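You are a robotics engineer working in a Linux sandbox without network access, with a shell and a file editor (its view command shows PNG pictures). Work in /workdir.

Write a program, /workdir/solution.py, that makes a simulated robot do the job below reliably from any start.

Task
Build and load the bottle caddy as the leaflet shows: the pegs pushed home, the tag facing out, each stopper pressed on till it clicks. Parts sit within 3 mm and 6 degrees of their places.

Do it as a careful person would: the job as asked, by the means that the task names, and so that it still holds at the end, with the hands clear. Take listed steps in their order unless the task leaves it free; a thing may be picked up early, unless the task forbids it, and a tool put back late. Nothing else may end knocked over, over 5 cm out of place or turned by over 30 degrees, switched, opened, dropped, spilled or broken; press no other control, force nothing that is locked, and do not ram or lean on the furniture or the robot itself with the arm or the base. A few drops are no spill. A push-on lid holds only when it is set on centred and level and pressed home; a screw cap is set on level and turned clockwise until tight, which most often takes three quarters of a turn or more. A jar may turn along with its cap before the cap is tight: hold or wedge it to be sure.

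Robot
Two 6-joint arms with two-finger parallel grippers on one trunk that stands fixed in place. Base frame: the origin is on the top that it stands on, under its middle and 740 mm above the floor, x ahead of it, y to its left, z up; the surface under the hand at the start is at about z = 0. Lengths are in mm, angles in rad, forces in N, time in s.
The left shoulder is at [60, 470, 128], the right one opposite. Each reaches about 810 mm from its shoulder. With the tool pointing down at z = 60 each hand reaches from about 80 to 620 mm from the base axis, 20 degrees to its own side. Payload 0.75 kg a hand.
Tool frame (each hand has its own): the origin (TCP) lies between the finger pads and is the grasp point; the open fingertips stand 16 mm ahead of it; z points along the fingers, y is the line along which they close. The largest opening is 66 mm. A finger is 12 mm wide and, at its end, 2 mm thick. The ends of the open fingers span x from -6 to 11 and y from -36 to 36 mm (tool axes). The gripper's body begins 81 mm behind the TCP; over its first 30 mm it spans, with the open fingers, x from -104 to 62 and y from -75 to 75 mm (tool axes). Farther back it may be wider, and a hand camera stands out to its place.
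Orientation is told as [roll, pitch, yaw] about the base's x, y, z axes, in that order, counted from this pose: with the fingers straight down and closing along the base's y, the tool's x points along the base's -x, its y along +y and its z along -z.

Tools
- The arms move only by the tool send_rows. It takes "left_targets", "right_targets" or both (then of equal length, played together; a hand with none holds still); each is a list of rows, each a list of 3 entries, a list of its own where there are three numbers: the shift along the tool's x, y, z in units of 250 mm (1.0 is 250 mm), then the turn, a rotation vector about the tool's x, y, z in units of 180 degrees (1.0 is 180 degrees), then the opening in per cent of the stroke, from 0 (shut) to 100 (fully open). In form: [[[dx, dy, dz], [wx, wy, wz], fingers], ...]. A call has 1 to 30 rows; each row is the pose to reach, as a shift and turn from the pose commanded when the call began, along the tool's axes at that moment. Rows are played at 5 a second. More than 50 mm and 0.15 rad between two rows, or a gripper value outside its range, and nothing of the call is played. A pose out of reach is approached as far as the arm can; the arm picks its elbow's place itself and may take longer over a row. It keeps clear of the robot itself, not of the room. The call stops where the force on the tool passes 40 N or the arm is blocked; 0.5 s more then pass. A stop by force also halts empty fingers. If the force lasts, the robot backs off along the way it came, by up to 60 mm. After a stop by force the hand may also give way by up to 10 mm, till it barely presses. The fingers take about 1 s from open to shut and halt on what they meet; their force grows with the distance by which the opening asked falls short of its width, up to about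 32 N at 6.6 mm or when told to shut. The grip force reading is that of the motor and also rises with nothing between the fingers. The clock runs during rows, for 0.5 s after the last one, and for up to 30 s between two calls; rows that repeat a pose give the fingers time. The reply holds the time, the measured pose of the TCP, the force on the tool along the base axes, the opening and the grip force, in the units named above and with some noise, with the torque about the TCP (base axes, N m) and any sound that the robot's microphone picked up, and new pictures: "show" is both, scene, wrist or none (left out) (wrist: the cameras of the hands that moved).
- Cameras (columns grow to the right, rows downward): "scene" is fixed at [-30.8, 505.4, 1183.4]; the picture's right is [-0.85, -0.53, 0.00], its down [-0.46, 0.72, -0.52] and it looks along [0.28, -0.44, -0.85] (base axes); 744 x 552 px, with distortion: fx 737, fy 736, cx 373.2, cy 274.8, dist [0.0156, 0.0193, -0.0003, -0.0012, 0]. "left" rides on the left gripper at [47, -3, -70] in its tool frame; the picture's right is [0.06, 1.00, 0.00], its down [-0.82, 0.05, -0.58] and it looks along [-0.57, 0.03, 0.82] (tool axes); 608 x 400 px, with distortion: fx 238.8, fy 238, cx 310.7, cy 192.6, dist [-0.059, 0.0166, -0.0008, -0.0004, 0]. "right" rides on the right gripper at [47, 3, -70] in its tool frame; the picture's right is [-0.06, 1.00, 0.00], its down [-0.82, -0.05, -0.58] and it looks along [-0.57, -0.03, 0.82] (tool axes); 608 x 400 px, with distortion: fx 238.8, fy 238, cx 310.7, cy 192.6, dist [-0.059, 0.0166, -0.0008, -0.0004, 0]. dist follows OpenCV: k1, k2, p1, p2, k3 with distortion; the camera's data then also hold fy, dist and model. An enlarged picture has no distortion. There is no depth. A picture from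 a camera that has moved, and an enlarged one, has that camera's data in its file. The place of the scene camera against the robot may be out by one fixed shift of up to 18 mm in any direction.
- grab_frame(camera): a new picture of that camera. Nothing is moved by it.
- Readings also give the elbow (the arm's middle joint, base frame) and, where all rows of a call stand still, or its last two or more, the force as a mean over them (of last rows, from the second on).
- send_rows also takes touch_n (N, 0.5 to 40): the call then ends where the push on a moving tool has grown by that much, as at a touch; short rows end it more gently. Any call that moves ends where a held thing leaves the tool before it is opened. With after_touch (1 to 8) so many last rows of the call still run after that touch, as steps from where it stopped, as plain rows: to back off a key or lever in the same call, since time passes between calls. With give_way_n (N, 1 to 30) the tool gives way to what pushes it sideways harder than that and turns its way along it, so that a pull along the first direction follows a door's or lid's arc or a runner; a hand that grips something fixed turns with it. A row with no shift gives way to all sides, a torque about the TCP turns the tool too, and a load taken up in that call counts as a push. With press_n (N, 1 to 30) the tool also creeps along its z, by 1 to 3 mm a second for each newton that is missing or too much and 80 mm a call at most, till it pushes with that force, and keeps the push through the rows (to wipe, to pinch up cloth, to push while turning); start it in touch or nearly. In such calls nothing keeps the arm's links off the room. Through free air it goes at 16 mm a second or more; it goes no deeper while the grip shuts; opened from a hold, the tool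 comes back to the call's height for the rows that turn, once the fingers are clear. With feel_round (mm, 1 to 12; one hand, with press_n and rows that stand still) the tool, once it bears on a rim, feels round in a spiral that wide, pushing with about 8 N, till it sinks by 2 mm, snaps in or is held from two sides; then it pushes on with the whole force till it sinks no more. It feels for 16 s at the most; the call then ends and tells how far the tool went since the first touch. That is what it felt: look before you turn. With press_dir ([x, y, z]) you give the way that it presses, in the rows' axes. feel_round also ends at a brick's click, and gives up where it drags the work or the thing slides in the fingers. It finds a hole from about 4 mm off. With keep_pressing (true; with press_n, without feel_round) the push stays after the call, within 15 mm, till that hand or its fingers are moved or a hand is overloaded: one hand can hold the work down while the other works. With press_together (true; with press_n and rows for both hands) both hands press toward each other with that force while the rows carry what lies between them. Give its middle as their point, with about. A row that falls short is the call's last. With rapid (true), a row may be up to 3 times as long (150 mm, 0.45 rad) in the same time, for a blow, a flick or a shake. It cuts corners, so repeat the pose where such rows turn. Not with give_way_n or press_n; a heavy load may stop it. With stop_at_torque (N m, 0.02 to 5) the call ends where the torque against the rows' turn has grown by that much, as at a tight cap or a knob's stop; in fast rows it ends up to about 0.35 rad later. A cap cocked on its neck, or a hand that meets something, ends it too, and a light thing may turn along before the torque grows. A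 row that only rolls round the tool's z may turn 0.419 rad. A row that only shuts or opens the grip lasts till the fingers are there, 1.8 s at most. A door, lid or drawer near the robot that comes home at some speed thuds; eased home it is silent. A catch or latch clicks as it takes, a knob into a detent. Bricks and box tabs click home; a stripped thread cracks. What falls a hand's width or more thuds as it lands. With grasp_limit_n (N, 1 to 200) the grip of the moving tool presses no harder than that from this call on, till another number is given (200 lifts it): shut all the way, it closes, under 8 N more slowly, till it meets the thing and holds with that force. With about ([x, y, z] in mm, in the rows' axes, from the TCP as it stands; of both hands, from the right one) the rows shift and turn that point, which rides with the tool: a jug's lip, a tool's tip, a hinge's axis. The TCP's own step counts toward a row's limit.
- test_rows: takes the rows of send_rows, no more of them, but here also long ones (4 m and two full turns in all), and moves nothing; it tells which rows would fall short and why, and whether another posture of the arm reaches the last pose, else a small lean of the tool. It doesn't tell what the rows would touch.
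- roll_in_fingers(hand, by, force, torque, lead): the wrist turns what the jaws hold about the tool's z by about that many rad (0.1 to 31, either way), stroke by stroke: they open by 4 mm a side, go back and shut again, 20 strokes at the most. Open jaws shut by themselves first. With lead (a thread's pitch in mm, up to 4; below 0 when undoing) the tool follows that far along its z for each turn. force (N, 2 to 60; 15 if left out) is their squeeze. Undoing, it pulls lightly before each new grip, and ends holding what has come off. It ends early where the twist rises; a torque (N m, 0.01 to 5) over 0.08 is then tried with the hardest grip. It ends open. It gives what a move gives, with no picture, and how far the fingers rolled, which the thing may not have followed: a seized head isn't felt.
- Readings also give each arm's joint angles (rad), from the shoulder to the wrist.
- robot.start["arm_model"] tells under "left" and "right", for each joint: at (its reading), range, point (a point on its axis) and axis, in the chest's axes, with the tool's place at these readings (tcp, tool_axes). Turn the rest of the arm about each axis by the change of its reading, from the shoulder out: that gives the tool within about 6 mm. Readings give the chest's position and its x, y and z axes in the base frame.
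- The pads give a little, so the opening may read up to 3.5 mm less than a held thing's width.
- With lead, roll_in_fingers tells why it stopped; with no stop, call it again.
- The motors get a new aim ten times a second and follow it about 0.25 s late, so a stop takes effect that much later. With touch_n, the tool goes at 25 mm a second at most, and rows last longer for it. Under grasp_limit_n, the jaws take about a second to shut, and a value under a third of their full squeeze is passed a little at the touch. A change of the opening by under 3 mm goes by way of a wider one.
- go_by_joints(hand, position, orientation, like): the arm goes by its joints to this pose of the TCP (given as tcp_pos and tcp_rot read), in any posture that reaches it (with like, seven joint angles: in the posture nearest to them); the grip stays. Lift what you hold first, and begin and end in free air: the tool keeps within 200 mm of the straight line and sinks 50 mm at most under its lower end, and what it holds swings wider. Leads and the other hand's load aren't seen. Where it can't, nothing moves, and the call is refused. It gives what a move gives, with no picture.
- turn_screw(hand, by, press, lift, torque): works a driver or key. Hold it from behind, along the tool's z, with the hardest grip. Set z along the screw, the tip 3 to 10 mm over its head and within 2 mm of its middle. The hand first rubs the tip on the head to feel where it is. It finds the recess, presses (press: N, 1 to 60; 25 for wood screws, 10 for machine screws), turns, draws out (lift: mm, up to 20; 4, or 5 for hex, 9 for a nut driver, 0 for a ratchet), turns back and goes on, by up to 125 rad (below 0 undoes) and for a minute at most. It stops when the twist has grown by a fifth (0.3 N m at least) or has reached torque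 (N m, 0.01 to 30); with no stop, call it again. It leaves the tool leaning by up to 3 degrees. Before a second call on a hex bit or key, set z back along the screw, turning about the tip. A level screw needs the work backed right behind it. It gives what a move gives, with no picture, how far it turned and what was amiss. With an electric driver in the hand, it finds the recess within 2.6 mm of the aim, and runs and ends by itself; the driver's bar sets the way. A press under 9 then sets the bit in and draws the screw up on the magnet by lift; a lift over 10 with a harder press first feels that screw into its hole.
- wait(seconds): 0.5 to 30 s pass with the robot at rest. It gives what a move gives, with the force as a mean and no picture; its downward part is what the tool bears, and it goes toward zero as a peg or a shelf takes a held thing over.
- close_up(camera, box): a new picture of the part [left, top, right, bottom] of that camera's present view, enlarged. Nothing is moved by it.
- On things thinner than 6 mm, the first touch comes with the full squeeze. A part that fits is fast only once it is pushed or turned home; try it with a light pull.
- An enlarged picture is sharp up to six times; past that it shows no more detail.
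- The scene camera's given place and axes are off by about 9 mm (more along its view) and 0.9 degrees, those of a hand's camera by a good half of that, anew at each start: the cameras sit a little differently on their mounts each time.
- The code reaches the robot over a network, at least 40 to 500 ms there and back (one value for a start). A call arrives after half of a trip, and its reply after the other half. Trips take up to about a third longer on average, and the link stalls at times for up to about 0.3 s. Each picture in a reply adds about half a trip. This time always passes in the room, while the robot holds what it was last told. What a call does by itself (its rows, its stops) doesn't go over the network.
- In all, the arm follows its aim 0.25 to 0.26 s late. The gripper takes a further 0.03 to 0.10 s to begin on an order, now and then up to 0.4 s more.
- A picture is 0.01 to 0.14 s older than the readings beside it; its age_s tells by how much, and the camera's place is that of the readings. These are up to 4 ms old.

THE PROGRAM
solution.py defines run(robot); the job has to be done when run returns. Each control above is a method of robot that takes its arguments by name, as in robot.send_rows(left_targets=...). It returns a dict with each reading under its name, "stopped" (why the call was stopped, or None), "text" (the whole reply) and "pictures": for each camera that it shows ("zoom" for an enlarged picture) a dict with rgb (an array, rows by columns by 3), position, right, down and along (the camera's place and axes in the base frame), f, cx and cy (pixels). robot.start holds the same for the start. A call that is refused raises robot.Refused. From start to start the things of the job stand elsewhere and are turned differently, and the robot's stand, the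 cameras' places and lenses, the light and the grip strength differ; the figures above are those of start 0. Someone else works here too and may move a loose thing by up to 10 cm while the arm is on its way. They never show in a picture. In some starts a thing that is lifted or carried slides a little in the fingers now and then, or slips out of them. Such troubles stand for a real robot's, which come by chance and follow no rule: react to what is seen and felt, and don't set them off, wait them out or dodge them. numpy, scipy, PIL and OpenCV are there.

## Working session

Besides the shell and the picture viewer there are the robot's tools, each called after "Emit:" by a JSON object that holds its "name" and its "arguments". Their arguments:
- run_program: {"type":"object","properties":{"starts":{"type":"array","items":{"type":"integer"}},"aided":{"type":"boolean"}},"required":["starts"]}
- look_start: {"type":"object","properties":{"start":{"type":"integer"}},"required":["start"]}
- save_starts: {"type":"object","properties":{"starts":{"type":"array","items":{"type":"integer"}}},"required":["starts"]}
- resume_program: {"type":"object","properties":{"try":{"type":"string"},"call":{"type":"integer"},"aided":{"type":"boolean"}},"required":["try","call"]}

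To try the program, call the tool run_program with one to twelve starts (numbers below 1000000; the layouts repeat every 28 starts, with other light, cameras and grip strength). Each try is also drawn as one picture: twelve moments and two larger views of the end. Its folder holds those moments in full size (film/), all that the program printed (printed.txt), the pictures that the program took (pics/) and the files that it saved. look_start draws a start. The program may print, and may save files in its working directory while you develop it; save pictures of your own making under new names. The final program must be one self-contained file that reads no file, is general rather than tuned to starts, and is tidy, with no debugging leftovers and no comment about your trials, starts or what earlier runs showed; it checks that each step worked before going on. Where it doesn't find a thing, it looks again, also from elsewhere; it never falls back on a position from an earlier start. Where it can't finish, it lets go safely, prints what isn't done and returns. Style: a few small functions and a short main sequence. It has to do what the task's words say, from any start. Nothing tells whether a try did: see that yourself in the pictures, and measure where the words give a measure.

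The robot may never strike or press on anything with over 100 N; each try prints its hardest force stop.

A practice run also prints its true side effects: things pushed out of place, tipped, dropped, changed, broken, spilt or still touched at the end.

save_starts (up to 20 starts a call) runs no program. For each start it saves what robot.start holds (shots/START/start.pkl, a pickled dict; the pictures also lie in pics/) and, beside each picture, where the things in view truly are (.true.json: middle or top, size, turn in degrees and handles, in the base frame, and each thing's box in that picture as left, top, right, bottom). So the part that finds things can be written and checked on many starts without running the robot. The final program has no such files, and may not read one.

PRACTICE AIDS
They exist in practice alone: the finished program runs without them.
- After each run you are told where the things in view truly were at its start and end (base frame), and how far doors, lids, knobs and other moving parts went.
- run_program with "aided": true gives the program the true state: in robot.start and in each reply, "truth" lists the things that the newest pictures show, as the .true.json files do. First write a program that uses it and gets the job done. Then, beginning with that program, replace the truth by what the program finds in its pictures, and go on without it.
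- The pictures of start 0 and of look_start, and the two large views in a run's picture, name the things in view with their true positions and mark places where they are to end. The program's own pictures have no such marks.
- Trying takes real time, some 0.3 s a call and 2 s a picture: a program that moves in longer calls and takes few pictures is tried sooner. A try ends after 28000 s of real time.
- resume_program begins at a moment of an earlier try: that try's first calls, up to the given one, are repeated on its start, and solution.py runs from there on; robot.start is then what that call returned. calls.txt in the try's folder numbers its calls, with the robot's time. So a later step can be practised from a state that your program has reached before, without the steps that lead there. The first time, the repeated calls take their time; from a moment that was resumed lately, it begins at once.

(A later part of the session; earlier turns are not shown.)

Emit:
{"name": "run_program", "arguments": {"starts": [198,209,210,215,216,206,220,196,199,203,217,222], "aided": true}}

```text
start 198: the program ran to its end; ended at 1154 s after 561 calls; force stops 0; side effects: none; picture: runs/026_start198/film.png
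truly, at the start (base frame, mm): bottle caddy middle [187.0, 56.0, 43.0], turned -97.0 degrees; cross divider middle [261.0, 267.0, 41.0], turned -6.0 degrees; handle board middle [315.0, 262.0, 92.0], turned -96.0 degrees; chalk tag middle [212.0, 273.0, 39.0], turned -96.0 degrees; locking peg middle [37.0, 228.0, 9.0], turned 47.0 degrees; locking peg middle [64.0, 320.0, 9.0], turned -3.0 degrees; small brown bottle middle [315.0, -100.0, 89.0], turned -175.0 degrees; small brown bottle middle [67.0, -119.0, 89.0], turned -85.0 degrees; small green bottle middle [268.0, -242.0, 89.0], turned -67.0 degrees; small green bottle middle [350.0, -454.0, 89.0], turned 108.0 degrees; yellow stopper middle [525.0, -261.0, 14.0], turned -39.0 degrees; yellow stopper middle [231.0, -431.0, 14.0], turned -148.0 degrees; white stopper middle [196.0, -98.0, 14.0], turned -44.0 degrees; white stopper middle [417.0, -263.0, 14.0], turned 1.0 degrees; leaflet middle [484.0, 5.0, 133.0], turned -89.0 degrees; slotted board stand middle [266.0, 267.0, 15.0], turned -96.0 degrees
truly, at the end (base frame, mm): bottle caddy middle [190.0, 54.0, 43.0], turned -96.0 degrees; cross divider middle [194.0, 53.0, 41.0], turned -96.0 degrees; handle board middle [194.0, 53.0, 92.0], turned -96.0 degrees; chalk tag middle [114.0, 62.0, 53.0], turned -96.0 degrees; locking peg middle [202.0, 128.0, 68.0], turned -96.0 degrees; locking peg middle [187.0, -20.0, 68.0], turned 84.0 degrees; small brown bottle middle [228.0, 18.0, 97.0], turned -173.0 degrees; small brown bottle middle [161.0, 89.0, 97.0], turned -36.0 degrees; small green bottle middle [234.0, 84.0, 97.0], turned -61.0 degrees; small green bottle middle [154.0, 25.0, 97.0], turned -170.0 degrees; yellow stopper middle [161.0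, 89.0, 191.0], turned -38.0 degrees; yellow stopper middle [228.0, 18.0, 191.0], turned 122.0 degrees; white stopper middle [154.0, 25.0, 191.0], turned -103.0 degrees; white stopper middle [234.0, 84.0, 191.0], turned -19.0 degrees; stopper block middle [238.0, -365.0, 8.0], turned -90.0 degrees; slotted board stand middle [261.0, 268.0, 15.0], turned -97.0 degrees

start 209: the program ran to its end; ended at 1254 s after 818 calls; force stops 0; side effects: none; picture: runs/026_start209/film.png
truly, at the start (base frame, mm): bottle caddy middle [318.0, 27.0, 43.0], turned -97.0 degrees; cross divider middle [374.0, 309.0, 41.0], turned -28.0 degrees; handle board middle [422.0, 283.0, 92.0], turned -118.0 degrees; chalk tag middle [331.0, 333.0, 39.0], turned -118.0 degrees; locking peg middle [205.0, 287.0, 9.0], turned 90.0 degrees; locking peg middle [457.0, 173.0, 9.0], turned 43.0 degrees; small brown bottle middle [311.0, -115.0, 89.0], turned 38.0 degrees; small brown bottle middle [185.0, -137.0, 89.0], turned 24.0 degrees; small green bottle middle [81.0, -159.0, 89.0], turned 12.0 degrees; small green bottle middle [121.0, 32.0, 89.0], turned 23.0 degrees; yellow stopper middle [390.0, -148.0, 14.0], turned 13.0 degrees; yellow stopper middle [415.0, -440.0, 14.0], turned -7.0 degrees; white stopper middle [388.0, -455.0, 14.0], turned 162.0 degrees; white stopper middle [466.0, -101.0, 14.0], turned -46.0 degrees; slotted board stand middle [378.0, 307.0, 15.0], turned -118.0 degrees; leaflet middle [618.0, 140.0, 133.0], turned -91.0 degrees
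truly, at the end (base frame, mm): bottle caddy middle [386.0, 73.0, 43.0], turned -83.0 degrees; cross divider middle [390.0, 73.0, 41.0], turned -83.0 degrees; handle board middle [390.0, 74.0, 92.0], turned 97.0 degrees; chalk tag middle [310.0, 64.0, 53.0], turned -83.0 degrees; locking peg middle [399.0, -1.0, 68.0], turned 97.0 degrees; locking peg middle [381.0, 148.0, 68.0], turned -83.0 degrees; small brown bottle middle [430.0, 43.0, 97.0], turned 38.0 degrees; small brown bottle middle [350.0, 101.0, 97.0], turned 83.0 degrees; small green bottle middle [356.0, 35.0, 97.0], turned 0.0 degrees; small green bottle middle [422.0, 108.0, 97.0], turned 59.0 degrees; yellow stopper middle [350.0, 101.0, 191.0], turned 101.0 degrees; yellow stopper middle [430.0, 43.0, 191.0], turned -9.0 degrees; white stopper middle [422.0, 108.0, 191.0], turned 24.0 degrees; white stopper middle [356.0, 35.0, 191.0], turned -66.0 degrees; slotted board stand middle [379.0, 307.0, 15.0], turned -118.0 degrees; stopper block middle [439.0, -350.0, 8.0], turned -72.0 degrees
peg: the peg doesn't sit right
peg: the peg doesn't sit right
peg: the peg doesn't sit right
stopper: the yellow stopper was not where it had been

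start 210: the program ran to its end; ended at 727 s after 337 calls; force stops 0; side effects: caddy peg0 is still touched; caddy tag is still touched; picture: runs/026_start210/film.png
truly, at the start (base frame, mm): bottle caddy middle [410.0, -52.0, 43.0], turned 145.0 degrees; cross divider middle [249.0, 175.0, 41.0], turned 36.0 degrees; handle board middle [294.0, 207.0, 92.0], turned -54.0 degrees; chalk tag middle [209.0, 146.0, 39.0], turned -54.0 degrees; locking peg middle [239.0, 334.0, 9.0], turned 160.0 degrees; locking peg middle [409.0, 307.0, 9.0], turned -126.0 degrees; small brown bottle middle [353.0, -217.0, 89.0], turned -61.0 degrees; small brown bottle middle [172.0, -244.0, 89.0], turned 98.0 degrees; small green bottle middle [341.0, -521.0, 89.0], turned 171.0 degrees; small green bottle middle [510.0, -327.0, 89.0], turned 45.0 degrees; yellow stopper middle [273.0, -481.0, 14.0], turned 28.0 degrees; yellow stopper middle [97.0, -288.0, 14.0], turned 36.0 degrees; white stopper middle [293.0, -293.0, 14.0], turned 88.0 degrees; white stopper middle [137.0, -58.0, 14.0], turned -112.0 degrees; stopper block middle [338.0, -415.0, 8.0], turned -90.0 degrees; dial thermometer middle [338.0, 725.0, 43.0], turned -90.0 degrees
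truly, at the end (base frame, mm): bottle caddy middle [384.0, -37.0, 87.0], turned 130.0 degrees; cross divider middle [380.0, -38.0, 86.0], turned -50.0 degrees; handle board middle [412.0, -75.0, 99.0], turned -50.0 degrees; chalk tag middle [205.0, 146.0, 39.0], turned -55.0 degrees; locking peg middle [203.0, -30.0, 128.0], turned -102.0 degrees; locking peg middle [409.0, -74.0, 23.0], turned 129.0 degrees; small brown bottle middle [353.0, -217.0, 89.0], turned -61.0 degrees; small brown bottle middle [172.0, -244.0, 89.0], turned 98.0 degrees; small green bottle middle [341.0, -521.0, 89.0], turned 171.0 degrees; small green bottle middle [510.0, -327.0, 89.0], turned 45.0 degrees; yellow stopper middle [273.0, -481.0, 14.0], turned 28.0 degrees; yellow stopper middle [97.0, -288.0, 14.0], turned 36.0 degrees; white stopper middle [293.0, -293.0, 14.0], turned 88.0 degrees; white stopper middle [137.0, -58.0, 14.0], turned -112.0 degrees; slotted board stand middle [252.0, 178.0, 15.0], turned -55.0 degrees; stopper block middle [338.0, -415.0, 8.0], turned -90.0 degrees
peg: the peg isn't seen at the caddy
peg: the peg isn't seen at the caddy
peg: the left arm can't reach there
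peg: the peg isn't seen at the caddy
peg: the left arm can't reach there
peg: the peg isn't seen at the caddy
peg: the left arm can't reach there
peg: the peg isn't seen at the caddy
Stopped, as too many attempts went wrong. Not done: peg, tag, bottle, bottle, bottle, bottle, stopper, stopper, stopper, stopper.

start 215: the program ran to its end; ended at 1181 s after 654 calls; force stops 0; side effects: none; picture: runs/026_start215/film.png
truly, at the start (base frame, mm): bottle caddy middle [245.0, -20.0, 43.0], turned 6.0 degrees; cross divider middle [214.0, 176.0, 41.0], turned -3.0 degrees; handle board middle [269.0, 173.0, 92.0], turned -93.0 degrees; chalk tag middle [165.0, 179.0, 39.0], turned -93.0 degrees; locking peg middle [328.0, 372.0, 9.0], turned -52.0 degrees; locking peg middle [450.0, 248.0, 9.0], turned 115.0 degrees; small brown bottle middle [97.0, -161.0, 89.0], turned -93.0 degrees; small brown bottle middle [451.0, -143.0, 89.0], turned -151.0 degrees; small green bottle middle [522.0, -393.0, 89.0], turned 23.0 degrees; small green bottle middle [335.0, -200.0, 89.0], turned -24.0 degrees; yellow stopper middle [384.0, -430.0, 14.0], turned -109.0 degrees; yellow stopper middle [172.0, -231.0, 14.0], turned -170.0 degrees; white stopper middle [395.0, -32.0, 14.0], turned 105.0 degrees; white stopper middle [238.0, -232.0, 14.0], turned -130.0 degrees; slotted board stand middle [219.0, 176.0, 15.0], turned -93.0 degrees; leaflet middle [637.0, 75.0, 133.0], turned -88.0 degrees
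truly, at the end (base frame, mm): bottle caddy middle [250.0, -7.0, 43.0], turned -18.0 degrees; cross divider middle [251.0, -3.0, 41.0], turned -19.0 degrees; handle board middle [252.0, -4.0, 92.0], turned -18.0 degrees; chalk tag middle [227.0, -79.0, 53.0], turned -18.0 degrees; locking peg middle [180.0, 21.0, 68.0], turned -21.0 degrees; locking peg middle [322.0, -27.0, 68.0], turned 161.0 degrees; small brown bottle middle [208.0, -27.0, 97.0], turned -120.0 degrees; small brown bottle middle [294.0, 23.0, 97.0], turned -145.0 degrees; small green bottle middle [230.0, 43.0, 97.0], turned 107.0 degrees; small green bottle middle [272.0, -48.0, 97.0], turned -9.0 degrees; yellow stopper middle [294.0, 23.0, 191.0], turned 36.0 degrees; yellow stopper middle [208.0, -27.0, 191.0], turned -59.0 degrees; white stopper middle [272.0, -48.0, 191.0], turned 15.0 degrees; white stopper middle [230.0, 43.0, 191.0], turned 154.0 degrees; stopper block middle [338.0, -365.0, 8.0], turned -90.0 degrees; thermometer block middle [338.0, 775.0, 33.0], turned -90.0 degrees

start 216: the program ran to its end; ended at 1359 s after 720 calls; force stops 0; side effects: none; picture: runs/026_start216/film.png
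truly, at the start (base frame, mm): bottle caddy middle [336.0, 9.0, 43.0], turned -108.0 degrees; cross divider middle [340.0, 285.0, 41.0], turned -19.0 degrees; handle board middle [392.0, 267.0, 92.0], turned -109.0 degrees; chalk tag middle [293.0, 302.0, 39.0], turned -109.0 degrees; locking peg middle [506.0, 327.0, 9.0], turned -56.0 degrees; locking peg middle [178.0, 301.0, 9.0], turned -33.0 degrees; small brown bottle middle [320.0, -152.0, 89.0], turned 175.0 degrees; small brown bottle middle [164.0, -84.0, 89.0], turned -130.0 degrees; small green bottle middle [487.0, -255.0, 89.0], turned -24.0 degrees; small green bottle middle [164.0, -330.0, 89.0], turned -98.0 degrees; yellow stopper middle [379.0, -244.0, 14.0], turned 166.0 degrees; yellow stopper middle [462.0, -159.0, 14.0], turned 94.0 degrees; white stopper middle [185.0, -223.0, 14.0], turned -82.0 degrees; white stopper middle [480.0, 60.0, 14.0], turned 143.0 degrees; stopper block middle [338.0, -365.0, 8.0], turned -90.0 degrees; leaflet middle [638.0, 26.0, 133.0], turned -90.0 degrees
truly, at the end (base frame, mm): bottle caddy middle [367.0, 0.0, 43.0], turned -67.0 degrees; cross divider middle [371.0, 1.0, 41.0], turned -67.0 degrees; handle board middle [371.0, 2.0, 92.0], turned -68.0 degrees; chalk tag middle [296.0, -30.0, 53.0], turned -67.0 degrees; locking peg middle [342.0, 70.0, 68.0], turned -68.0 degrees; locking peg middle [400.0, -67.0, 68.0], turned 115.0 degrees; small brown bottle middle [322.0, 20.0, 97.0], turned -178.0 degrees; small brown bottle middle [418.0, -15.0, 97.0], turned -119.0 degrees; small green bottle middle [392.0, 45.0, 97.0], turned 53.0 degrees; small green bottle middle [350.0, -42.0, 97.0], turned -87.0 degrees; yellow stopper middle [322.0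, 20.0, 191.0], turned -59.0 degrees; yellow stopper middle [418.0, -15.0, 191.0], turned 61.0 degrees; white stopper middle [350.0, -42.0, 191.0], turned 19.0 degrees; white stopper middle [392.0, 45.0, 191.0], turned 139.0 degrees; stopper block middle [338.0, -365.0, 8.0], turned -90.0 degrees; slotted board stand middle [343.0, 284.0, 15.0], turned -109.0 degrees
peg: the peg doesn't sit right
peg: the peg doesn't sit right
bottle: the brown bottle doesn't sit right

start 206: the program ran to its end; ended at 1038 s after 679 calls; force stops 0; side effects: none; picture: runs/026_start206/film.png
truly, at the start (base frame, mm): bottle caddy middle [245.0, 78.0, 43.0], turned -168.0 degrees; cross divider middle [201.0, 273.0, 41.0], turned -8.0 degrees; handle board middle [256.0, 265.0, 92.0], turned -98.0 degrees; chalk tag middle [152.0, 280.0, 39.0], turned -98.0 degrees; locking peg middle [407.0, 405.0, 9.0], turned -82.0 degrees; locking peg middle [400.0, 136.0, 9.0], turned -146.0 degrees; small brown bottle middle [292.0, -67.0, 89.0], turned 75.0 degrees; small brown bottle middle [395.0, -5.0, 89.0], turned 92.0 degrees; small green bottle middle [397.0, -93.0, 89.0], turned 73.0 degrees; small green bottle middle [487.0, -280.0, 89.0], turned 85.0 degrees; yellow stopper middle [181.0, -109.0, 14.0], turned -61.0 degrees; yellow stopper middle [320.0, -189.0, 14.0], turned -4.0 degrees; white stopper middle [174.0, -269.0, 14.0], turned 125.0 degrees; white stopper middle [65.0, -321.0, 14.0], turned -131.0 degrees; leaflet middle [586.0, 6.0, 133.0], turned -88.0 degrees; stopper block middle [288.0, -365.0, 8.0], turned -90.0 degrees
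truly, at the end (base frame, mm): bottle caddy middle [235.0, 49.0, 43.0], turned -147.0 degrees; cross divider middle [237.0, 45.0, 41.0], turned 34.0 degrees; handle board middle [237.0, 45.0, 92.0], turned 34.0 degrees; chalk tag middle [193.0, 113.0, 53.0], turned -147.0 degrees; locking peg middle [299.0, 86.0, 68.0], turned -145.0 degrees; locking peg middle [175.0, 4.0, 68.0], turned 36.0 degrees; small brown bottle middle [229.0, -2.0, 97.0], turned 97.0 degrees; small brown bottle middle [245.0, 95.0, 97.0], turned 72.0 degrees; small green bottle middle [189.0, 58.0, 97.0], turned 99.0 degrees; small green bottle middle [285.0, 33.0, 97.0], turned 104.0 degrees; yellow stopper middle [229.0, -2.0, 191.0], turned 39.0 degrees; yellow stopper middle [245.0, 95.0, 191.0], turned -66.0 degrees; white stopper middle [189.0, 58.0, 191.0], turned -15.0 degrees; white stopper middle [285.0, 33.0, 191.0], turned -6.0 degrees; stopper block middle [288.0, -365.0, 8.0], turned -90.0 degrees; slotted board stand middle [204.0, 273.0, 15.0], turned -98.0 degrees

start 220: the program ran to its end; ended at 998 s after 631 calls; force stops 0; side effects: none; picture: runs/026_start220/film.png
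truly, at the start (base frame, mm): bottle caddy middle [189.0, 80.0, 43.0], turned -150.0 degrees; cross divider middle [334.0, 301.0, 41.0], turned 0.0 degrees; handle board middle [389.0, 300.0, 92.0], turned -90.0 degrees; chalk tag middle [285.0, 301.0, 39.0], turned -90.0 degrees; locking peg middle [485.0, 340.0, 9.0], turned 2.0 degrees; locking peg middle [388.0, 60.0, 9.0], turned 13.0 degrees; small brown bottle middle [366.0, -57.0, 89.0], turned -115.0 degrees; small brown bottle middle [277.0, -472.0, 89.0], turned -161.0 degrees; small green bottle middle [464.0, 56.0, 89.0], turned 66.0 degrees; small green bottle middle [60.0, -260.0, 89.0], turned 173.0 degrees; yellow stopper middle [251.0, -160.0, 14.0], turned -19.0 degrees; yellow stopper middle [276.0, -95.0, 14.0], turned 155.0 degrees; white stopper middle [474.0, -397.0, 14.0], turned -31.0 degrees; white stopper middle [189.0, -162.0, 14.0], turned 29.0 degrees; stopper block middle [338.0, -365.0, 8.0], turned -90.0 degrees; slotted board stand middle [339.0, 301.0, 15.0], turned -90.0 degrees
truly, at the end (base frame, mm): bottle caddy middle [191.0, 53.0, 43.0], turned -138.0 degrees; cross divider middle [193.0, 50.0, 41.0], turned 42.0 degrees; handle board middle [194.0, 50.0, 92.0], turned 41.0 degrees; chalk tag middle [140.0, 110.0, 53.0], turned -138.0 degrees; locking peg middle [250.0, 99.0, 68.0], turned -138.0 degrees; locking peg middle [138.0, 0.0, 68.0], turned 41.0 degrees; small brown bottle middle [194.0, 99.0, 97.0], turned -111.0 degrees; small brown bottle middle [194.0, 2.0, 97.0], turned -82.0 degrees; small green bottle middle [144.0, 55.0, 97.0], turned 39.0 degrees; small green bottle middle [243.0, 46.0, 97.0], turned 130.0 degrees; yellow stopper middle [194.0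, 2.0, 191.0], turned 91.0 degrees; yellow stopper middle [194.0, 99.0, 191.0], turned -176.0 degrees; white stopper middle [243.0, 46.0, 191.0], turned 102.0 degrees; white stopper middle [144.0, 55.0, 191.0], turned -65.0 degrees; stopper block middle [338.0, -365.0, 8.0], turned -90.0 degrees; slotted board stand middle [339.0, 301.0, 15.0], turned -90.0 degrees
peg: the peg was not where it had been

start 196: the program ran to its end; ended at 1181 s after 726 calls; force stops 0; side effects: none; picture: runs/026_start196/film.png
truly, at the start (base frame, mm): bottle caddy middle [303.0, 1.0, 43.0], turned 67.0 degrees; cross divider middle [339.0, 215.0, 41.0], turned 2.0 degrees; handle board middle [394.0, 217.0, 92.0], turned -88.0 degrees; chalk tag middle [290.0, 214.0, 39.0], turned -88.0 degrees; locking peg middle [485.0, 135.0, 9.0], turned -25.0 degrees; locking peg middle [486.0, 227.0, 9.0], turned -27.0 degrees; small brown bottle middle [310.0, -170.0, 89.0], turned 133.0 degrees; small brown bottle middle [554.0, -291.0, 89.0], turned 74.0 degrees; small green bottle middle [358.0, -320.0, 89.0], turned 9.0 degrees; small green bottle middle [457.0, -133.0, 89.0], turned 166.0 degrees; yellow stopper middle [402.0, -494.0, 14.0], turned 35.0 degrees; yellow stopper middle [292.0, -271.0, 14.0], turned 45.0 degrees; white stopper middle [387.0, -250.0, 14.0], turned -138.0 degrees; white stopper middle [141.0, -87.0, 14.0], turned 58.0 degrees; slotted board stand middle [344.0, 215.0, 15.0], turned -88.0 degrees; stopper block middle [338.0, -415.0, 8.0], turned -90.0 degrees
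truly, at the end (base frame, mm): bottle caddy middle [292.0, 19.0, 43.0], turned 68.0 degrees; cross divider middle [289.0, 20.0, 41.0], turned 68.0 degrees; handle board middle [289.0, 19.0, 92.0], turned -112.0 degrees; chalk tag middle [362.0, -10.0, 53.0], turned 68.0 degrees; locking peg middle [317.0, 90.0, 68.0], turned -111.0 degrees; locking peg middle [260.0, -49.0, 68.0], turned 67.0 degrees; small brown bottle middle [310.0, -25.0, 97.0], turned 117.0 degrees; small brown bottle middle [267.0, 66.0, 97.0], turned 134.0 degrees; small green bottle middle [242.0, 4.0, 97.0], turned 36.0 degrees; small green bottle middle [334.0, 38.0, 97.0], turned 169.0 degrees; yellow stopper middle [267.0, 66.0, 191.0], turned -166.0 degrees; yellow stopper middle [310.0, -25.0, 191.0], turned -23.0 degrees; white stopper middle [242.0, 4.0, 191.0], turned 166.0 degrees; white stopper middle [334.0, 38.0, 191.0], turned 33.0 degrees; stopper block middle [338.0, -415.0, 8.0], turned -90.0 degrees; slotted board stand middle [344.0, 216.0, 15.0], turned -88.0 degrees
peg: the peg doesn't sit right
peg: the peg was not where it had been

start 199: the program ran to its end; ended at 937 s after 616 calls; force stops 0; side effects: none; picture: runs/026_start199/film.png
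truly, at the start (base frame, mm): bottle caddy middle [233.0, 11.0, 43.0], turned -108.0 degrees; cross divider middle [404.0, 231.0, 41.0], turned 6.0 degrees; handle board middle [459.0, 237.0, 92.0], turned -84.0 degrees; chalk tag middle [355.0, 226.0, 39.0], turned -84.0 degrees; locking peg middle [438.0, 457.0, 9.0], turned 172.0 degrees; locking peg middle [254.0, 338.0, 9.0], turned -176.0 degrees; small brown bottle middle [74.0, -91.0, 89.0], turned -29.0 degrees; small brown bottle middle [220.0, -470.0, 89.0], turned 108.0 degrees; small green bottle middle [569.0, -347.0, 89.0], turned 46.0 degrees; small green bottle middle [417.0, -42.0, 89.0], turned 101.0 degrees; yellow stopper middle [370.0, -121.0, 14.0], turned 96.0 degrees; white stopper middle [384.0, -461.0, 14.0], turned -62.0 degrees; white stopper middle [226.0, -172.0, 14.0], turned -57.0 degrees; slotted board stand middle [409.0, 232.0, 15.0], turned -84.0 degrees; leaflet middle [620.0, 74.0, 133.0], turned -88.0 degrees; stopper block middle [338.0, -365.0, 8.0], turned -90.0 degrees
truly, at the end (base frame, mm): bottle caddy middle [243.0, 12.0, 43.0], turned -107.0 degrees; cross divider middle [246.0, 11.0, 41.0], turned 73.0 degrees; handle board middle [246.0, 11.0, 92.0], turned -107.0 degrees; chalk tag middle [170.0, 35.0, 53.0], turned -107.0 degrees; locking peg middle [225.0, -60.0, 68.0], turned 75.0 degrees; small brown bottle middle [221.0, 53.0, 97.0], turned 25.0 degrees; small brown bottle middle [272.0, -31.0, 97.0], turned -166.0 degrees; small green bottle middle [293.0, 34.0, 97.0], turned 104.0 degrees; small green bottle middle [202.0, -10.0, 97.0], turned 59.0 degrees; yellow stopper middle [221.0, 53.0, 191.0], turned 60.0 degrees; yellow stopper middle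 [272.0, -31.0, 191.0], turned 82.0 degrees; white stopper middle [202.0, -10.0, 191.0], turned 80.0 degrees; white stopper middle [293.0, 34.0, 191.0], turned -161.0 degrees; stopper block middle [338.0, -365.0, 8.0], turned -90.0 degrees; dial thermometer middle [338.0, 775.0, 43.0], turned -90.0 degrees; slotted board stand middle [409.0, 232.0, 15.0], turned -84.0 degrees

start 203: the program ran to its end; ended at 1080 s after 624 calls; force stops 0; side effects: none; picture: runs/026_start203/film.png
truly, at the start (base frame, mm): bottle caddy middle [272.0, -18.0, 43.0], turned -116.0 degrees; cross divider middle [328.0, 276.0, 41.0], turned 2.0 degrees; handle board middle [383.0, 278.0, 92.0], turned -88.0 degrees; chalk tag middle [279.0, 274.0, 39.0], turned -88.0 degrees; locking peg middle [187.0, 466.0, 9.0], turned -148.0 degrees; locking peg middle [423.0, 100.0, 9.0], turned 32.0 degrees; small brown bottle middle [209.0, -188.0, 89.0], turned 3.0 degrees; small brown bottle middle [388.0, -196.0, 89.0], turned 52.0 degrees; small green bottle middle [462.0, -287.0, 89.0], turned 105.0 degrees; small green bottle middle [302.0, -479.0, 89.0], turned -97.0 degrees; yellow stopper middle [422.0, -47.0, 14.0], turned 50.0 degrees; yellow stopper middle [361.0, -291.0, 14.0], turned 57.0 degrees; white stopper middle [399.0, -422.0, 14.0], turned -20.0 degrees; white stopper middle [84.0, -192.0, 14.0], turned -2.0 degrees; stopper block middle [338.0, -365.0, 8.0], turned -90.0 degrees; slotted board stand middle [333.0, 276.0, 15.0], turned -88.0 degrees
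truly, at the end (base frame, mm): bottle caddy middle [262.0, 0.0, 43.0], turned -135.0 degrees; cross divider middle [265.0, -2.0, 41.0], turned 45.0 degrees; handle board middle [265.0, -3.0, 92.0], turned -135.0 degrees; chalk tag middle [207.0, 54.0, 53.0], turned -135.0 degrees; locking peg middle [212.0, -56.0, 68.0], turned 46.0 degrees; locking peg middle [317.0, 51.0, 68.0], turned -131.0 degrees; small brown bottle middle [265.0, -52.0, 97.0], turned 19.0 degrees; small brown bottle middle [262.0, 47.0, 97.0], turned 111.0 degrees; small green bottle middle [314.0, -3.0, 97.0], turned 135.0 degrees; small green bottle middle [215.0, -1.0, 97.0], turned -19.0 degrees; yellow stopper middle [265.0, -52.0, 191.0], turned 23.0 degrees; yellow stopper middle [262.0, 47.0, 191.0], turned -176.0 degrees; white stopper middle [314.0, -3.0, 191.0], turned -48.0 degrees; white stopper middle [215.0, -1.0, 191.0], turned 99.0 degrees; stopper block middle [338.0, -365.0, 8.0], turned -90.0 degrees; slotted board stand middle [329.0, 276.0, 15.0], turned -88.0 degrees

start 217: the program ran to its end; ended at 1206 s after 713 calls; force stops 0; side effects: none; picture: runs/026_start217/film.png
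truly, at the start (base frame, mm): bottle caddy middle [199.0, 54.0, 43.0], turned 37.0 degrees; cross divider middle [323.0, 293.0, 41.0], turned 9.0 degrees; handle board middle [377.0, 301.0, 92.0], turned -81.0 degrees; chalk tag middle [274.0, 285.0, 39.0], turned -81.0 degrees; locking peg middle [107.0, 273.0, 9.0], turned -161.0 degrees; locking peg middle [261.0, 463.0, 9.0], turned -41.0 degrees; small brown bottle middle [359.0, -136.0, 89.0], turned 89.0 degrees; small brown bottle middle [536.0, -184.0, 89.0], turned -165.0 degrees; small green bottle middle [432.0, -426.0, 89.0], turned -26.0 degrees; small green bottle middle [383.0, -9.0, 89.0], turned -58.0 degrees; yellow stopper middle [300.0, -206.0, 14.0], turned 154.0 degrees; yellow stopper middle [167.0, -117.0, 14.0], turned -88.0 degrees; white stopper middle [347.0, -432.0, 14.0], turned -52.0 degrees; white stopper middle [271.0, -145.0, 14.0], turned -120.0 degrees; stopper block middle [264.0, -272.0, 8.0], turned -114.0 degrees; slotted board stand middle [328.0, 294.0, 15.0], turned -81.0 degrees
truly, at the end (base frame, mm): bottle caddy middle [203.0, 55.0, 43.0], turned 39.0 degrees; cross divider middle [200.0, 58.0, 41.0], turned -141.0 degrees; handle board middle [200.0, 59.0, 92.0], turned -141.0 degrees; locking peg middle [258.0, 105.0, 68.0], turned -140.0 degrees; locking peg middle [143.0, 11.0, 68.0], turned 39.0 degrees; small brown bottle middle [203.0, 108.0, 97.0], turned 124.0 degrees; small brown bottle middle [198.0, 9.0, 97.0], turned -117.0 degrees; small green bottle middle [249.0, 52.0, 97.0], turned 27.0 degrees; small green bottle middle [151.0, 65.0, 97.0], turned -59.0 degrees; yellow stopper middle [198.0, 9.0, 191.0], turned -131.0 degrees; yellow stopper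 middle [203.0, 108.0, 191.0], turned -60.0 degrees; white stopper middle [151.0, 65.0, 191.0], turned -66.0 degrees; white stopper middle [249.0, 52.0, 191.0], turned -31.0 degrees; slotted board stand middle [328.0, 294.0, 15.0], turned -81.0 degrees; stopper block middle [264.0, -272.0, 8.0], turned -114.0 degrees; dial thermometer middle [288.0, 825.0, 43.0], turned -90.0 degrees
peg: the peg doesn't sit right
bottle: the brown bottle doesn't sit right
bottle: the brown bottle was not where it had been
bottle: the brown bottle doesn't sit right

start 222: the program ran to its end; ended at 1134 s after 657 calls; force stops 0; side effects: none; picture: runs/026_start222/film.png
truly, at the start (base frame, mm): bottle caddy middle [295.0, 59.0, 43.0], turned -75.0 degrees; cross divider middle [394.0, 258.0, 41.0], turned 5.0 degrees; handle board middle [449.0, 263.0, 92.0], turned -85.0 degrees; chalk tag middle [345.0, 254.0, 39.0], turned -85.0 degrees; locking peg middle [247.0, 430.0, 9.0], turned -16.0 degrees; locking peg middle [132.0, 252.0, 9.0], turned -39.0 degrees; small brown bottle middle [125.0, -45.0, 89.0], turned -15.0 degrees; small brown bottle middle [454.0, -117.0, 89.0], turned 68.0 degrees; small green bottle middle [195.0, -459.0, 89.0], turned -33.0 degrees; small green bottle middle [447.0, -271.0, 89.0], turned -16.0 degrees; yellow stopper middle [489.0, -345.0, 14.0], turned 82.0 degrees; yellow stopper middle [159.0, -198.0, 14.0], turned -80.0 degrees; white stopper middle [107.0, -153.0, 14.0], turned -122.0 degrees; white stopper middle [371.0, -231.0, 14.0], turned 170.0 degrees; stopper block middle [338.0, -365.0, 8.0], turned -90.0 degrees; slotted board stand middle [399.0, 259.0, 15.0], turned -85.0 degrees
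truly, at the end (base frame, mm): bottle caddy middle [298.0, 63.0, 43.0], turned -75.0 degrees; cross divider middle [302.0, 63.0, 41.0], turned 105.0 degrees; handle board middle [302.0, 64.0, 92.0], turned -75.0 degrees; chalk tag middle [226.0, 42.0, 53.0], turned -75.0 degrees; locking peg middle [322.0, -8.0, 68.0], turned 103.0 degrees; small brown bottle middle [259.0, 84.0, 97.0], turned 34.0 degrees; small brown bottle middle [345.0, 42.0, 97.0], turned 99.0 degrees; small green bottle middle [275.0, 22.0, 97.0], turned 83.0 degrees; small green bottle middle [330.0, 106.0, 97.0], turned 84.0 degrees; yellow stopper middle [259.0, 84.0, 191.0], turned -148.0 degrees; yellow stopper middle [345.0, 42.0, 191.0], turned 178.0 degrees; white stopper middle [330.0, 106.0, 191.0], turned -83.0 degrees; white stopper middle [275.0, 22.0, 191.0], turned -47.0 degrees; stopper block middle [338.0, -365.0, 8.0], turned -90.0 degrees; slotted board stand middle [393.0, 259.0, 15.0], turned -85.0 degrees; dial thermometer middle [338.0, 775.0, 43.0], turned -90.0 degrees
peg: the peg doesn't sit right
```

```bash
cd /workdir && for d in runs/026*; do echo "## $d"; grep -E "^(RESULT (peg|locking)|SHIFT|TROUBLE peg)" $d/log.txt | cut -c1-150; done
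```

```text
## runs/026_start196
SHIFT_CADDY left [71. 59. 85.] [ 4. -4. -17.]
RESULT peg [ 1.3 0.4 -0.8 -0.6 -3.5 4.3] [] TRUE ng peg tilt 5 yaw 51.0 z [57.0, 78.0]
TROUBLE peg: the peg doesn't sit right
RESULT peg [ 1.2 0.2 -0. -0.1 -3.6 0.1] [] TRUE ng peg tilt 3 yaw 52.0 z [57.0, 78.0]
TROUBLE peg: the peg was not where it had been
RESULT peg [ 1.2 -0.9 -0.5 -0.9 -3.5 0.4] [] TRUE ng peg tilt 4 yaw -130.0 z [57.0, 78.0]
SHIFT_CADDY right [-71. -59. 85.] [-28. 17. 22.]
## runs/026_start198
RESULT peg [ 1.3 0.4 -0.5 0.2 -3.6 2.2] [] TRUE ng peg tilt 4 yaw -95.0 z [57.0, 78.0]
RESULT peg [ 1.2 -0.6 -0.4 -1.5 -3.9 1.9] [] TRUE ng peg tilt 3 yaw 85.0 z [57.0, 78.0]
## runs/026_start199
RESULT peg [ 1.2 0.6 -0.2 -0.1 -3.9 2.1] [] TRUE ng peg tilt 4 yaw -108.0 z [57.0, 78.0]
RESULT peg [ 1.2 -0.7 -0.2 0.5 -4.3 0.2] [] TRUE ng peg tilt 3 yaw 74.0 z [57.0, 78.0]
## runs/026_start203
RESULT peg [ 1.3 -0.7 -0.6 -0.9 -3.5 -0.7] [] TRUE ng peg tilt 4 yaw -118.0 z [57.0, 78.0]
SHIFT_CADDY left [-71. -59. 85.] [-24. 16. -17.]
RESULT peg [ 1.2 0.7 -0.1 -0. -3.6 0.7] [] TRUE ng peg tilt 3 yaw 44.0 z [57.0, 78.0]
## runs/026_start206
SHIFT_CADDY left [ 71. -42. 85.] [ -9. -25. -2.]
SHIFT_CADDY left [ 71. -59. 85.] [ 2. -11. 21.]
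RESULT peg [ 1.2 0.4 -0.1 -0.1 -3.4 0.9] [] TRUE ng peg tilt 4 yaw -147.0 z [57.0, 78.0]
RESULT peg [ 1.3 -0.3 -0.9 -1.9 -3.5 2.9] [] TRUE ng peg tilt 4 yaw 36.0 z [57.0, 78.0]
## runs/026_start209
RESULT peg [ 1.2 -0.3 -0.6 -0.8 -3.5 11.6] [] TRUE ng peg tilt 13 yaw -95.0 z [55.0, 80.0]
TROUBLE peg: the peg doesn't sit right
RESULT peg [ 1.2 0.3 -0. -0.4 -3.7 2.9] [] TRUE ng peg tilt 4 yaw -95.0 z [57.0, 78.0]
SHIFT_CADDY left [-71. -59. 85.] [52. 35. 22.]
RESULT peg [ 1.2 0.6 -0.5 0.8 -3.4 -14.6] [] TRUE ng peg tilt 15 yaw 100.0 z [55.0, 80.0]
TROUBLE peg: the peg doesn't sit right
RESULT peg [ 1.2 -0.2 -0.4 0.6 -3.5 -4.2] [] TRUE ng peg tilt 6 yaw 99.0 z [57.0, 79.0]
TROUBLE peg: the peg doesn't sit right
RESULT peg [ 1.2 -0.8 -0.6 -1.2 -3.9 0.2] [] TRUE ng peg tilt 4 yaw 99.0 z [57.0, 78.0]
## runs/026_start210
SHIFT_CADDY right [21. 72. 59.] [-23. 12. 10.]
SHIFT_CADDY right [71. 59. 85.] [-10. 2. -16.]
RESULT peg [ 1.2 0.5 -0.2 -0.7 -3.5 0.9] [] TRUE ng peg tilt 3 yaw 138.0 z [57.0, 78.0]
TROUBLE peg: the peg isn't seen at the caddy
TROUBLE peg: the peg isn't seen at the caddy
TROUBLE peg: the left arm can't reach there
TROUBLE peg: the peg isn't seen at the caddy
TROUBLE peg: the left arm can't reach there
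TROUBLE peg: the peg isn't seen at the caddy
TROUBLE peg: the left arm can't reach there
TROUBLE peg: the peg isn't seen at the caddy
## runs/026_start215
RESULT peg [ 1.3 -0.5 -0.8 1.1 -3.5 -2.8] [] TRUE ng peg tilt 5 yaw 4.0 z [57.0, 78.0]
SHIFT_CADDY right [-71. -59. 85.] [ 6. 13. -22.]
RESULT peg [ 1.2 -0.4 -0.2 -0.3 -3.6 0.4] [] TRUE ng peg tilt 4 yaw 162.0 z [57.0, 78.0]
## runs/026_start216
RESULT peg [ 1.3 0.8 -2.2 1.6 -3.5 -13.4] [] TRUE ng peg tilt 16 yaw -102.0 z [55.0, 80.0]
TROUBLE peg: the peg doesn't sit right
RESULT peg [ 1.2 -0.3 0. 0.6 -3.4 -6.6] [] TRUE ng peg tilt 6 yaw -101.0 z [57.0, 79.0]
TROUBLE peg: the peg doesn't sit right
RESULT peg [ 1.2 -0.4 -0.2 -0.3 -3.5 -1.3] [] TRUE ng peg tilt 4 yaw -101.0 z [57.0, 78.0]
SHIFT_CADDY left [-71. -59. 85.] [40. -3. 37.]
RESULT peg [ 1.2 -0.5 -0.4 -0.8 -3.5 1.4] [] TRUE ng peg tilt 4 yaw 114.0 z [57.0, 78.0]
## runs/026_start217
RESULT peg [ 1.2 -0.6 -0.5 -1.9 -3.5 15.3] [] TRUE ng peg tilt 15 yaw 39.0 z [55.0, 80.0]
TROUBLE peg: the peg doesn't sit right
RESULT peg [ 1.2 0.4 -0. -0.6 -3.6 0.2] [] TRUE ng peg tilt 3 yaw 39.0 z [57.0, 78.0]
RESULT peg [ 1.2 0.5 -0.4 0. -3.5 0.8] [] TRUE ng peg tilt 5 yaw -141.0 z [57.0, 78.0]
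## runs/026_start220
TROUBLE peg: the peg was not where it had been
RESULT peg [ 1.2 0.5 -0.2 0.1 -3.6 3.3] [] TRUE ng peg tilt 5 yaw -151.0 z [57.0, 79.0]
SHIFT_CADDY left [ 71. -59. 85.] [ 4. -19. 12.]
RESULT peg [ 1.2 0.2 -0.1 0.4 -3.8 1.4] [] TRUE ng peg tilt 4 yaw 40.0 z [57.0, 78.0]
## runs/026_start222
RESULT peg [ 1.2 -0.3 -0.3 1.1 -3.7 -7.1] [] TRUE ng peg tilt 6 yaw -76.0 z [57.0, 79.0]
TROUBLE peg: the peg doesn't sit right
RESULT peg [ 1.2 -0.5 -0.2 0.7 -3.7 -2.2] [] TRUE ng peg tilt 4 yaw -74.0 z [57.0, 78.0]
RESULT peg [ 1.2 -0.5 -0.1 0.6 -3.6 -1.3] [] TRUE ng peg tilt 4 yaw 105.0 z [57.0, 78.0]
```

```bash
cd /workdir && awk '/^== 2/,/^== 3/' runs/026_start210/log.txt | cut -c1-150 | head -150
```

```text
== 2 peg 113 cpu 56
SHIFT_CADDY right [71. 59. 85.] [-10. 2. -16.]
TAKE right caddy [387. -42. 43.] c114
o22 c118 caddy 0.97 /266 s0.7 [-0.6 0.2 -0.4 -0.1 0.1 -0.1]  
o23 c120 caddy 0.94 /306 s0.6 [-0.2 -0.3 -0.1 -0.1 0. -0. ]  
settle 0.4 in 3
c126 F [5. 9. 0.] 
c127 F [ -5. -12. 1.] 
c128 F [-4. -6. -0.] 
o24 c130 caddy 0.94 /307 s0.3 [ 1.2 -0.6 -0.2 -0. 0. 0.4]  
TAKE left peg [412. 306. 9.] c131
o25 c135 peg 0.89 /99 s1.4 [-0.6 1.5 0.4 -0.3 -0.1 0.2]  
o26 c137 peg 0.85 /146 s0.8 [-0.5 0.2 0.2 -0. -0. 0. ]  
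settle 0.9 in 0
c140 F [ 3. -0. 6.] 
o27 c142 peg 0.92 /95 s2.2 [ 0. -0.1 0.4 0.6 4.3 -0.5]  rel [ 32.3 -291.6 298.8 -94.6 1.7 -2.4]
PUT_DOWN left peg [173. 13. 9.] 6.123233995736766e-17
o28 c147 peg 0.95 /42 s2.9 [-2.4 2. -0.7 -1.4 -3.5 -0.3]  rel [ 18.9 97.8 274.1 9.6 -2. -0. ]
c149 F [ 2. -7. 11.] rel [ 57.5 96.9 276.1 10.6 0.3 -0.2]
LET_GO peg tool y in caddy [-0.2 -1. ] [ 57.5 96.9 276.1]
c150 F [ 1. -4. 2.] rel [ 60.8 96.3 276.4 10.6 0.3 -0.2]
TAKE right peg [165. 23. 9.] c152
o29 c156 peg 0.93 /121 s1.3 [-0.5 0.2 -0.9 0.2 -0.7 0. ]  
o30 c158 peg 0.92 /120 s0.8 [-0.3 -0. -0.2 -0.1 -0.3 -0. ]  
settle 0.4 in 3
c164 F [-1. 0. -0.] 
o31 c166 peg 0.88 /75 s0.7 [ 0.8 0.2 0.9 0.3 -0.3 -0.1]  rel [ 30.5 99.1 275.6 10.6 -0.5 0.2]
o32 c169 caddy 1.00 /105 s1.0 [-0.4 1.2 -0.1 -0. -0.2 0. ]  
o33 c172 caddy 0.94 /87 s0.9 [ 0.3 -1.6 0.5 -0.1 0. 0.7]  
o33 c172 peg 0.99 /77 s2.0 [-0.5 -1.9 1.8 -0.8 0.5 0.1]  rel [ -3.9 1.5 -57.6 0.2 0.6 -0.6]
o34 c173 caddy 0.98 /103 s1.0 [ 0.5 -0.1 0.1 0.1 -0. -0.3]  
o34 c173 peg 0.80 /41 s1.6 [ 0.3 -0. -0.9 0.3 -0.4 0.1]  rel [ -3.9 1.8 -58.3 0.2 0.1 -0.8]
o35 c175 caddy 0.98 /96 s0.5 [-0. 0.2 -0. 0.1 -0.1 -0. ]  
o35 c175 peg 0.97 /60 s0.5 [ 0. -0.3 -0.2 -0. -0.4 -0.1]  rel [ -3.2 -2.6 -33.5 0.1 -0.1 -0.1]
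o36 c176 caddy 1.00 /112 s1.1 [ 0.3 0.1 0. -0. -0.1 -0.2]  
o36 c176 peg 0.83 /47 s0.8 [ 0. 0.1 -0.1 0.2 0.3 0.1]  rel [ -3.6 -2. -33.9 0.1 -0.2 -0.1]
settle 0.4 in 6
c183 F [13. 7. -2.] rel [ 7.4 1.5 -22.8 0.5 -0. 0.8]
o37 c184 caddy 0.98 /109 s1.3 [ 3.2 0.7 0.2 0.1 -0.2 -0. ]  
o37 c184 peg 0.00 0.00 0.00 /0 s0.0 [-0.4 0.3 0.4 -0. -0.2 0.1] NOT SEEN rel [ 7.3 1. -25.8 0.5 0. 0.8]
o38 c185 caddy 0.97 /113 s0.7 [ 0.2 -0.4 0.1 -0. -0. -0.2]  
o38 c185 peg 0.83 /41 s0.3 [-0.1 0.1 -0. 0.1 -0.1 0.1]  rel [ 6.4 2. -26.1 0.4 -0.2 0.8]
c186 F [-14. -10. -1.] rel [ 12.2 3.8 -37.6 0.5 -0.6 1.4]
o39 c188 caddy 0.96 /116 s0.7 [ 0.2 0.1 0.2 0. -0.1 0. ]  
o39 c188 peg 0.92 0.93 /14 s0.6 [-0.3 -0.2 0.2 0.6 -0.5 -0.6]  rel [ 6.7 1.9 -29.4 0.3 -0.4 0.7]
o40 c189 caddy 1.00 /112 s0.4 [ 0.1 -0.2 -0. -0. -0. -0.1]  
o40 c189 peg 0.80 /41 s0.7 [ 0.1 -0. -0.2 -0.6 0.2 0.4]  rel [ 5.9 2.5 -30. -0.2 -0.3 0.7]
settle 0.4 in 3
c193 F [15. 9. -0.] rel [ 3.1 1.1 -24.3 0.8 -0. 0.4]
o41 c194 caddy 0.98 /110 s0.6 [ 1.5 0. 0.2 0. -0. -0.1]  
o41 c194 peg 1.00 /14 s0.4 [-0.3 -0.1 0.3 0. -0.4 -0.1]  rel [ 2.8 0.7 -25.4 0.7 -0. 0.4]
o42 c195 caddy 0.96 /112 s0.4 [ 0.1 -0.2 0.1 -0. -0. -0.1]  
o42 c195 peg 0.81 /48 s1.0 [ 0.4 -0. -0.1 -0. 0.4 0.3]  rel [ 2.3 1.6 -26.2 0.6 0.4 0.4]
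c196 F [-14. -10. -2.] rel [ 2.7 3. -40.1 1.1 0.5 0.5]
o43 c198 caddy 0.98 /98 s0.4 [ 0.1 -0.1 0.1 0. 0. 0. ]  
o43 c198 peg 0.98 /50 s0.6 [ 0.2 -0.2 0.2 -0. -0.7 -0.2]  rel [ 0.5 1.1 -31.7 0.1 -0.5 0.3]
o44 c199 caddy 0.99 /146 s0.6 [-0.1 0.4 -0.1 -0. -0. -0. ]  
o44 c199 peg 0.84 /44 s0.5 [ 0.1 -0. -0. 0. 0.2 0.1]  rel [ -0. 1.8 -32.2 0.1 -0.6 0.2]
settle 0.9 in 4
c204 F [18. 12. 2.] rel [ 0.8 -0.2 -23.3 0.4 -0. 0. ]
o45 c205 caddy 0.98 /106 s0.4 [ 1.2 0.4 0.1 0. -0. -0.2]  
o45 c205 peg 1.00 /19 s0.5 [-0.1 -0.2 0.3 0.1 -0.5 -0.1]  rel [ 0.6 -0.9 -24.3 0.2 -0.2 0. ]
o46 c206 caddy 0.96 /120 s0.4 [ 0. -0.1 0. 0. -0. -0.1]  
o46 c206 peg 0.78 0.82 0.84 /51 s0.3 [ 0.4 -0.1 0.3 -0.4 0.2 0.4]  rel [ 0.2 -0.1 -24.8 -0. -0.1 -0. ]
c207 F [-14. -9. -2.] rel [ 1.6 1. -39. 0. -0.4 0. ]
o47 c209 caddy 0.95 /104 s0.5 [0.1 0.1 0.2 0. 0. 0.1]  
o47 c209 peg 0.98 /49 s0.6 [-0.2 -0.1 0.4 -0. -0.5 -0.3]  rel [ 1.7 -0.1 -33. 0.1 -0.6 -0. ]
o48 c210 caddy 1.00 /113 s0.6 [-0. -0.3 0.1 -0. -0. -0.1]  
o48 c210 peg 0.80 /41 s1.4 [ 0.1 -0. -0.3 0. 0.5 0.1]  rel [ 1. 0.9 -33.9 0.1 -0.4 -0.1]
settle 0.7 in 5
c216 F [18. 13. 1.] rel [ 0.5 -0.3 -16.9 0.1 -0.4 0.3]
o49 c217 caddy 0.98 /103 s1.0 [ 2.4 -0.2 -0.2 0. -0.1 -0.1]  
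o49 c217 peg 0.91 0.92 0.92 /13 s0.2 [ 0.2 -0. -0.1 0. 1.4 0. ] NOT SEEN rel [ 0.5 0.3 -19.4 0. -0.4 0.3]
o50 c218 caddy 0.99 /116 s1.0 [-0.3 0.7 0. -0. 0. -0. ]  
o50 c218 peg 0.93 /43 s0.5 [-0.2 -0. -0.3 -0.1 -0.1 0.3]  rel [ -0.3 0.7 -20.1 0. -0.5 0.3]
c219 P [10. 7. -1.] rel [ 0.2 -0.4 -16.1 -0.1 -0.3 0.4]  
c220 P [16. 12. 0.] rel [ 0. -0.7 -13.2 -0.1 0. 0.2]  
c221 P [16. 12. 0.] rel [ 0.2 -0. -12.4 0.1 0.1 -0.2]  
c222 P [15. 11. -1.] rel [-0.1 -0.7 -0.1 -1.1 0.1 -0.2]  
c223 P [ 3. 2. -1.] rel [-0.2 0.4 0.4 -0.9 -0.2 -0.1]  
o51 c224 caddy 0.98 /62 s1.1 [ 1. 0.4 0.3 0. -0.1 -0.6]  
o51 c224 peg 0.00 0.00 0.00 /0 s0.0 [0. 0. 0. 0. 0. 0.] NOT SEEN rel [-0.2 -0.8 -0.2 -1.3 -0.2 -0.1]
o52 c225 caddy 1.00 /140 s0.8 [-0.2 0. -0.3 -0. 0.1 0.1]  
o52 c225 peg 0.85 /41 s0.5 [ 0.4 -0.1 0.5 0. -0.1 0.3]  rel [-0.6 0.3 -0.4 -1.2 -0.5 0.1]
BRACED left 1.0
o53 c227 caddy 0.98 /163 s0.6 [-0.7 0.8 0.3 0. 0.1 0. ]  
settle 0.9 in 2
c231 P [6. 4. 1.] rel [-0.1 -1.1 0.2 -0.4 0.1 0.3]  
c231 P [-2. 9. 3.] [82.6 33.8 75.8]  
c232 P [9. 2. 1.] rel [ 0.3 -1.1 0.3 -0.3 0.1 0.3]  
c232 P [-4. 13. 3.] [82.4 34.1 75.8]  
c233 P [18. 7. 3.] rel [ 0.6 -1. 0.5 -0.2 0.1 0.1]  
c233 P [-7. 12. 4.] [82.3 34.5 75.8]  
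c234 P [15. 0. 0.] rel [ 0.6 -0.9 0.6 -0.2 0.1 0.1]  
c234 P [-7. 14. 4.] [82.2 34.7 75.8]  
c235 P [22. 2. 3.] rel [ 0.7 -1.1 0.7 -0.1 0.2 -0. ]  
c235 P [-10. 14. 5.] [82.1 34.9 75.8]  
c236 P [16. -6. -1.] rel [ 0.7 -1.1 0.7 -0.1 0.2 -0.1]  
c236 P [-13. 19. 5.] [81.6 35.3 75.6]  
c237 P [9. 6. 1.] rel [-0. -0.2 0.3 -0.1 0.1 -0. ]  
c237 P [-1. 2. -1.] [82. 36. 75.6]  
LET_GO peg tool y in caddy [-0. 1.] [-0. -0.2 0.3]
c238 F [9. 8. 1.] rel [ 0.3 0.1 1.4 -0.1 0.1 0. ]
o54 c244 caddy 1.00 /328 s0.6 [-0.1 1.8 0.1 -0.1 -0.1 0.8]  
o54 c244 peg 0.85 /88 s0.9 [ 0.1 0.5 -0.1 -0.6 -0. 0.9]  
RESULT peg [ 1.2 0.5 -0.2 -0.7 -3.5 0.9] [] TRUE ng peg tilt 3 yaw 138.0 z [57.0, 78.0]
== 3 peg 244 cpu 72
```

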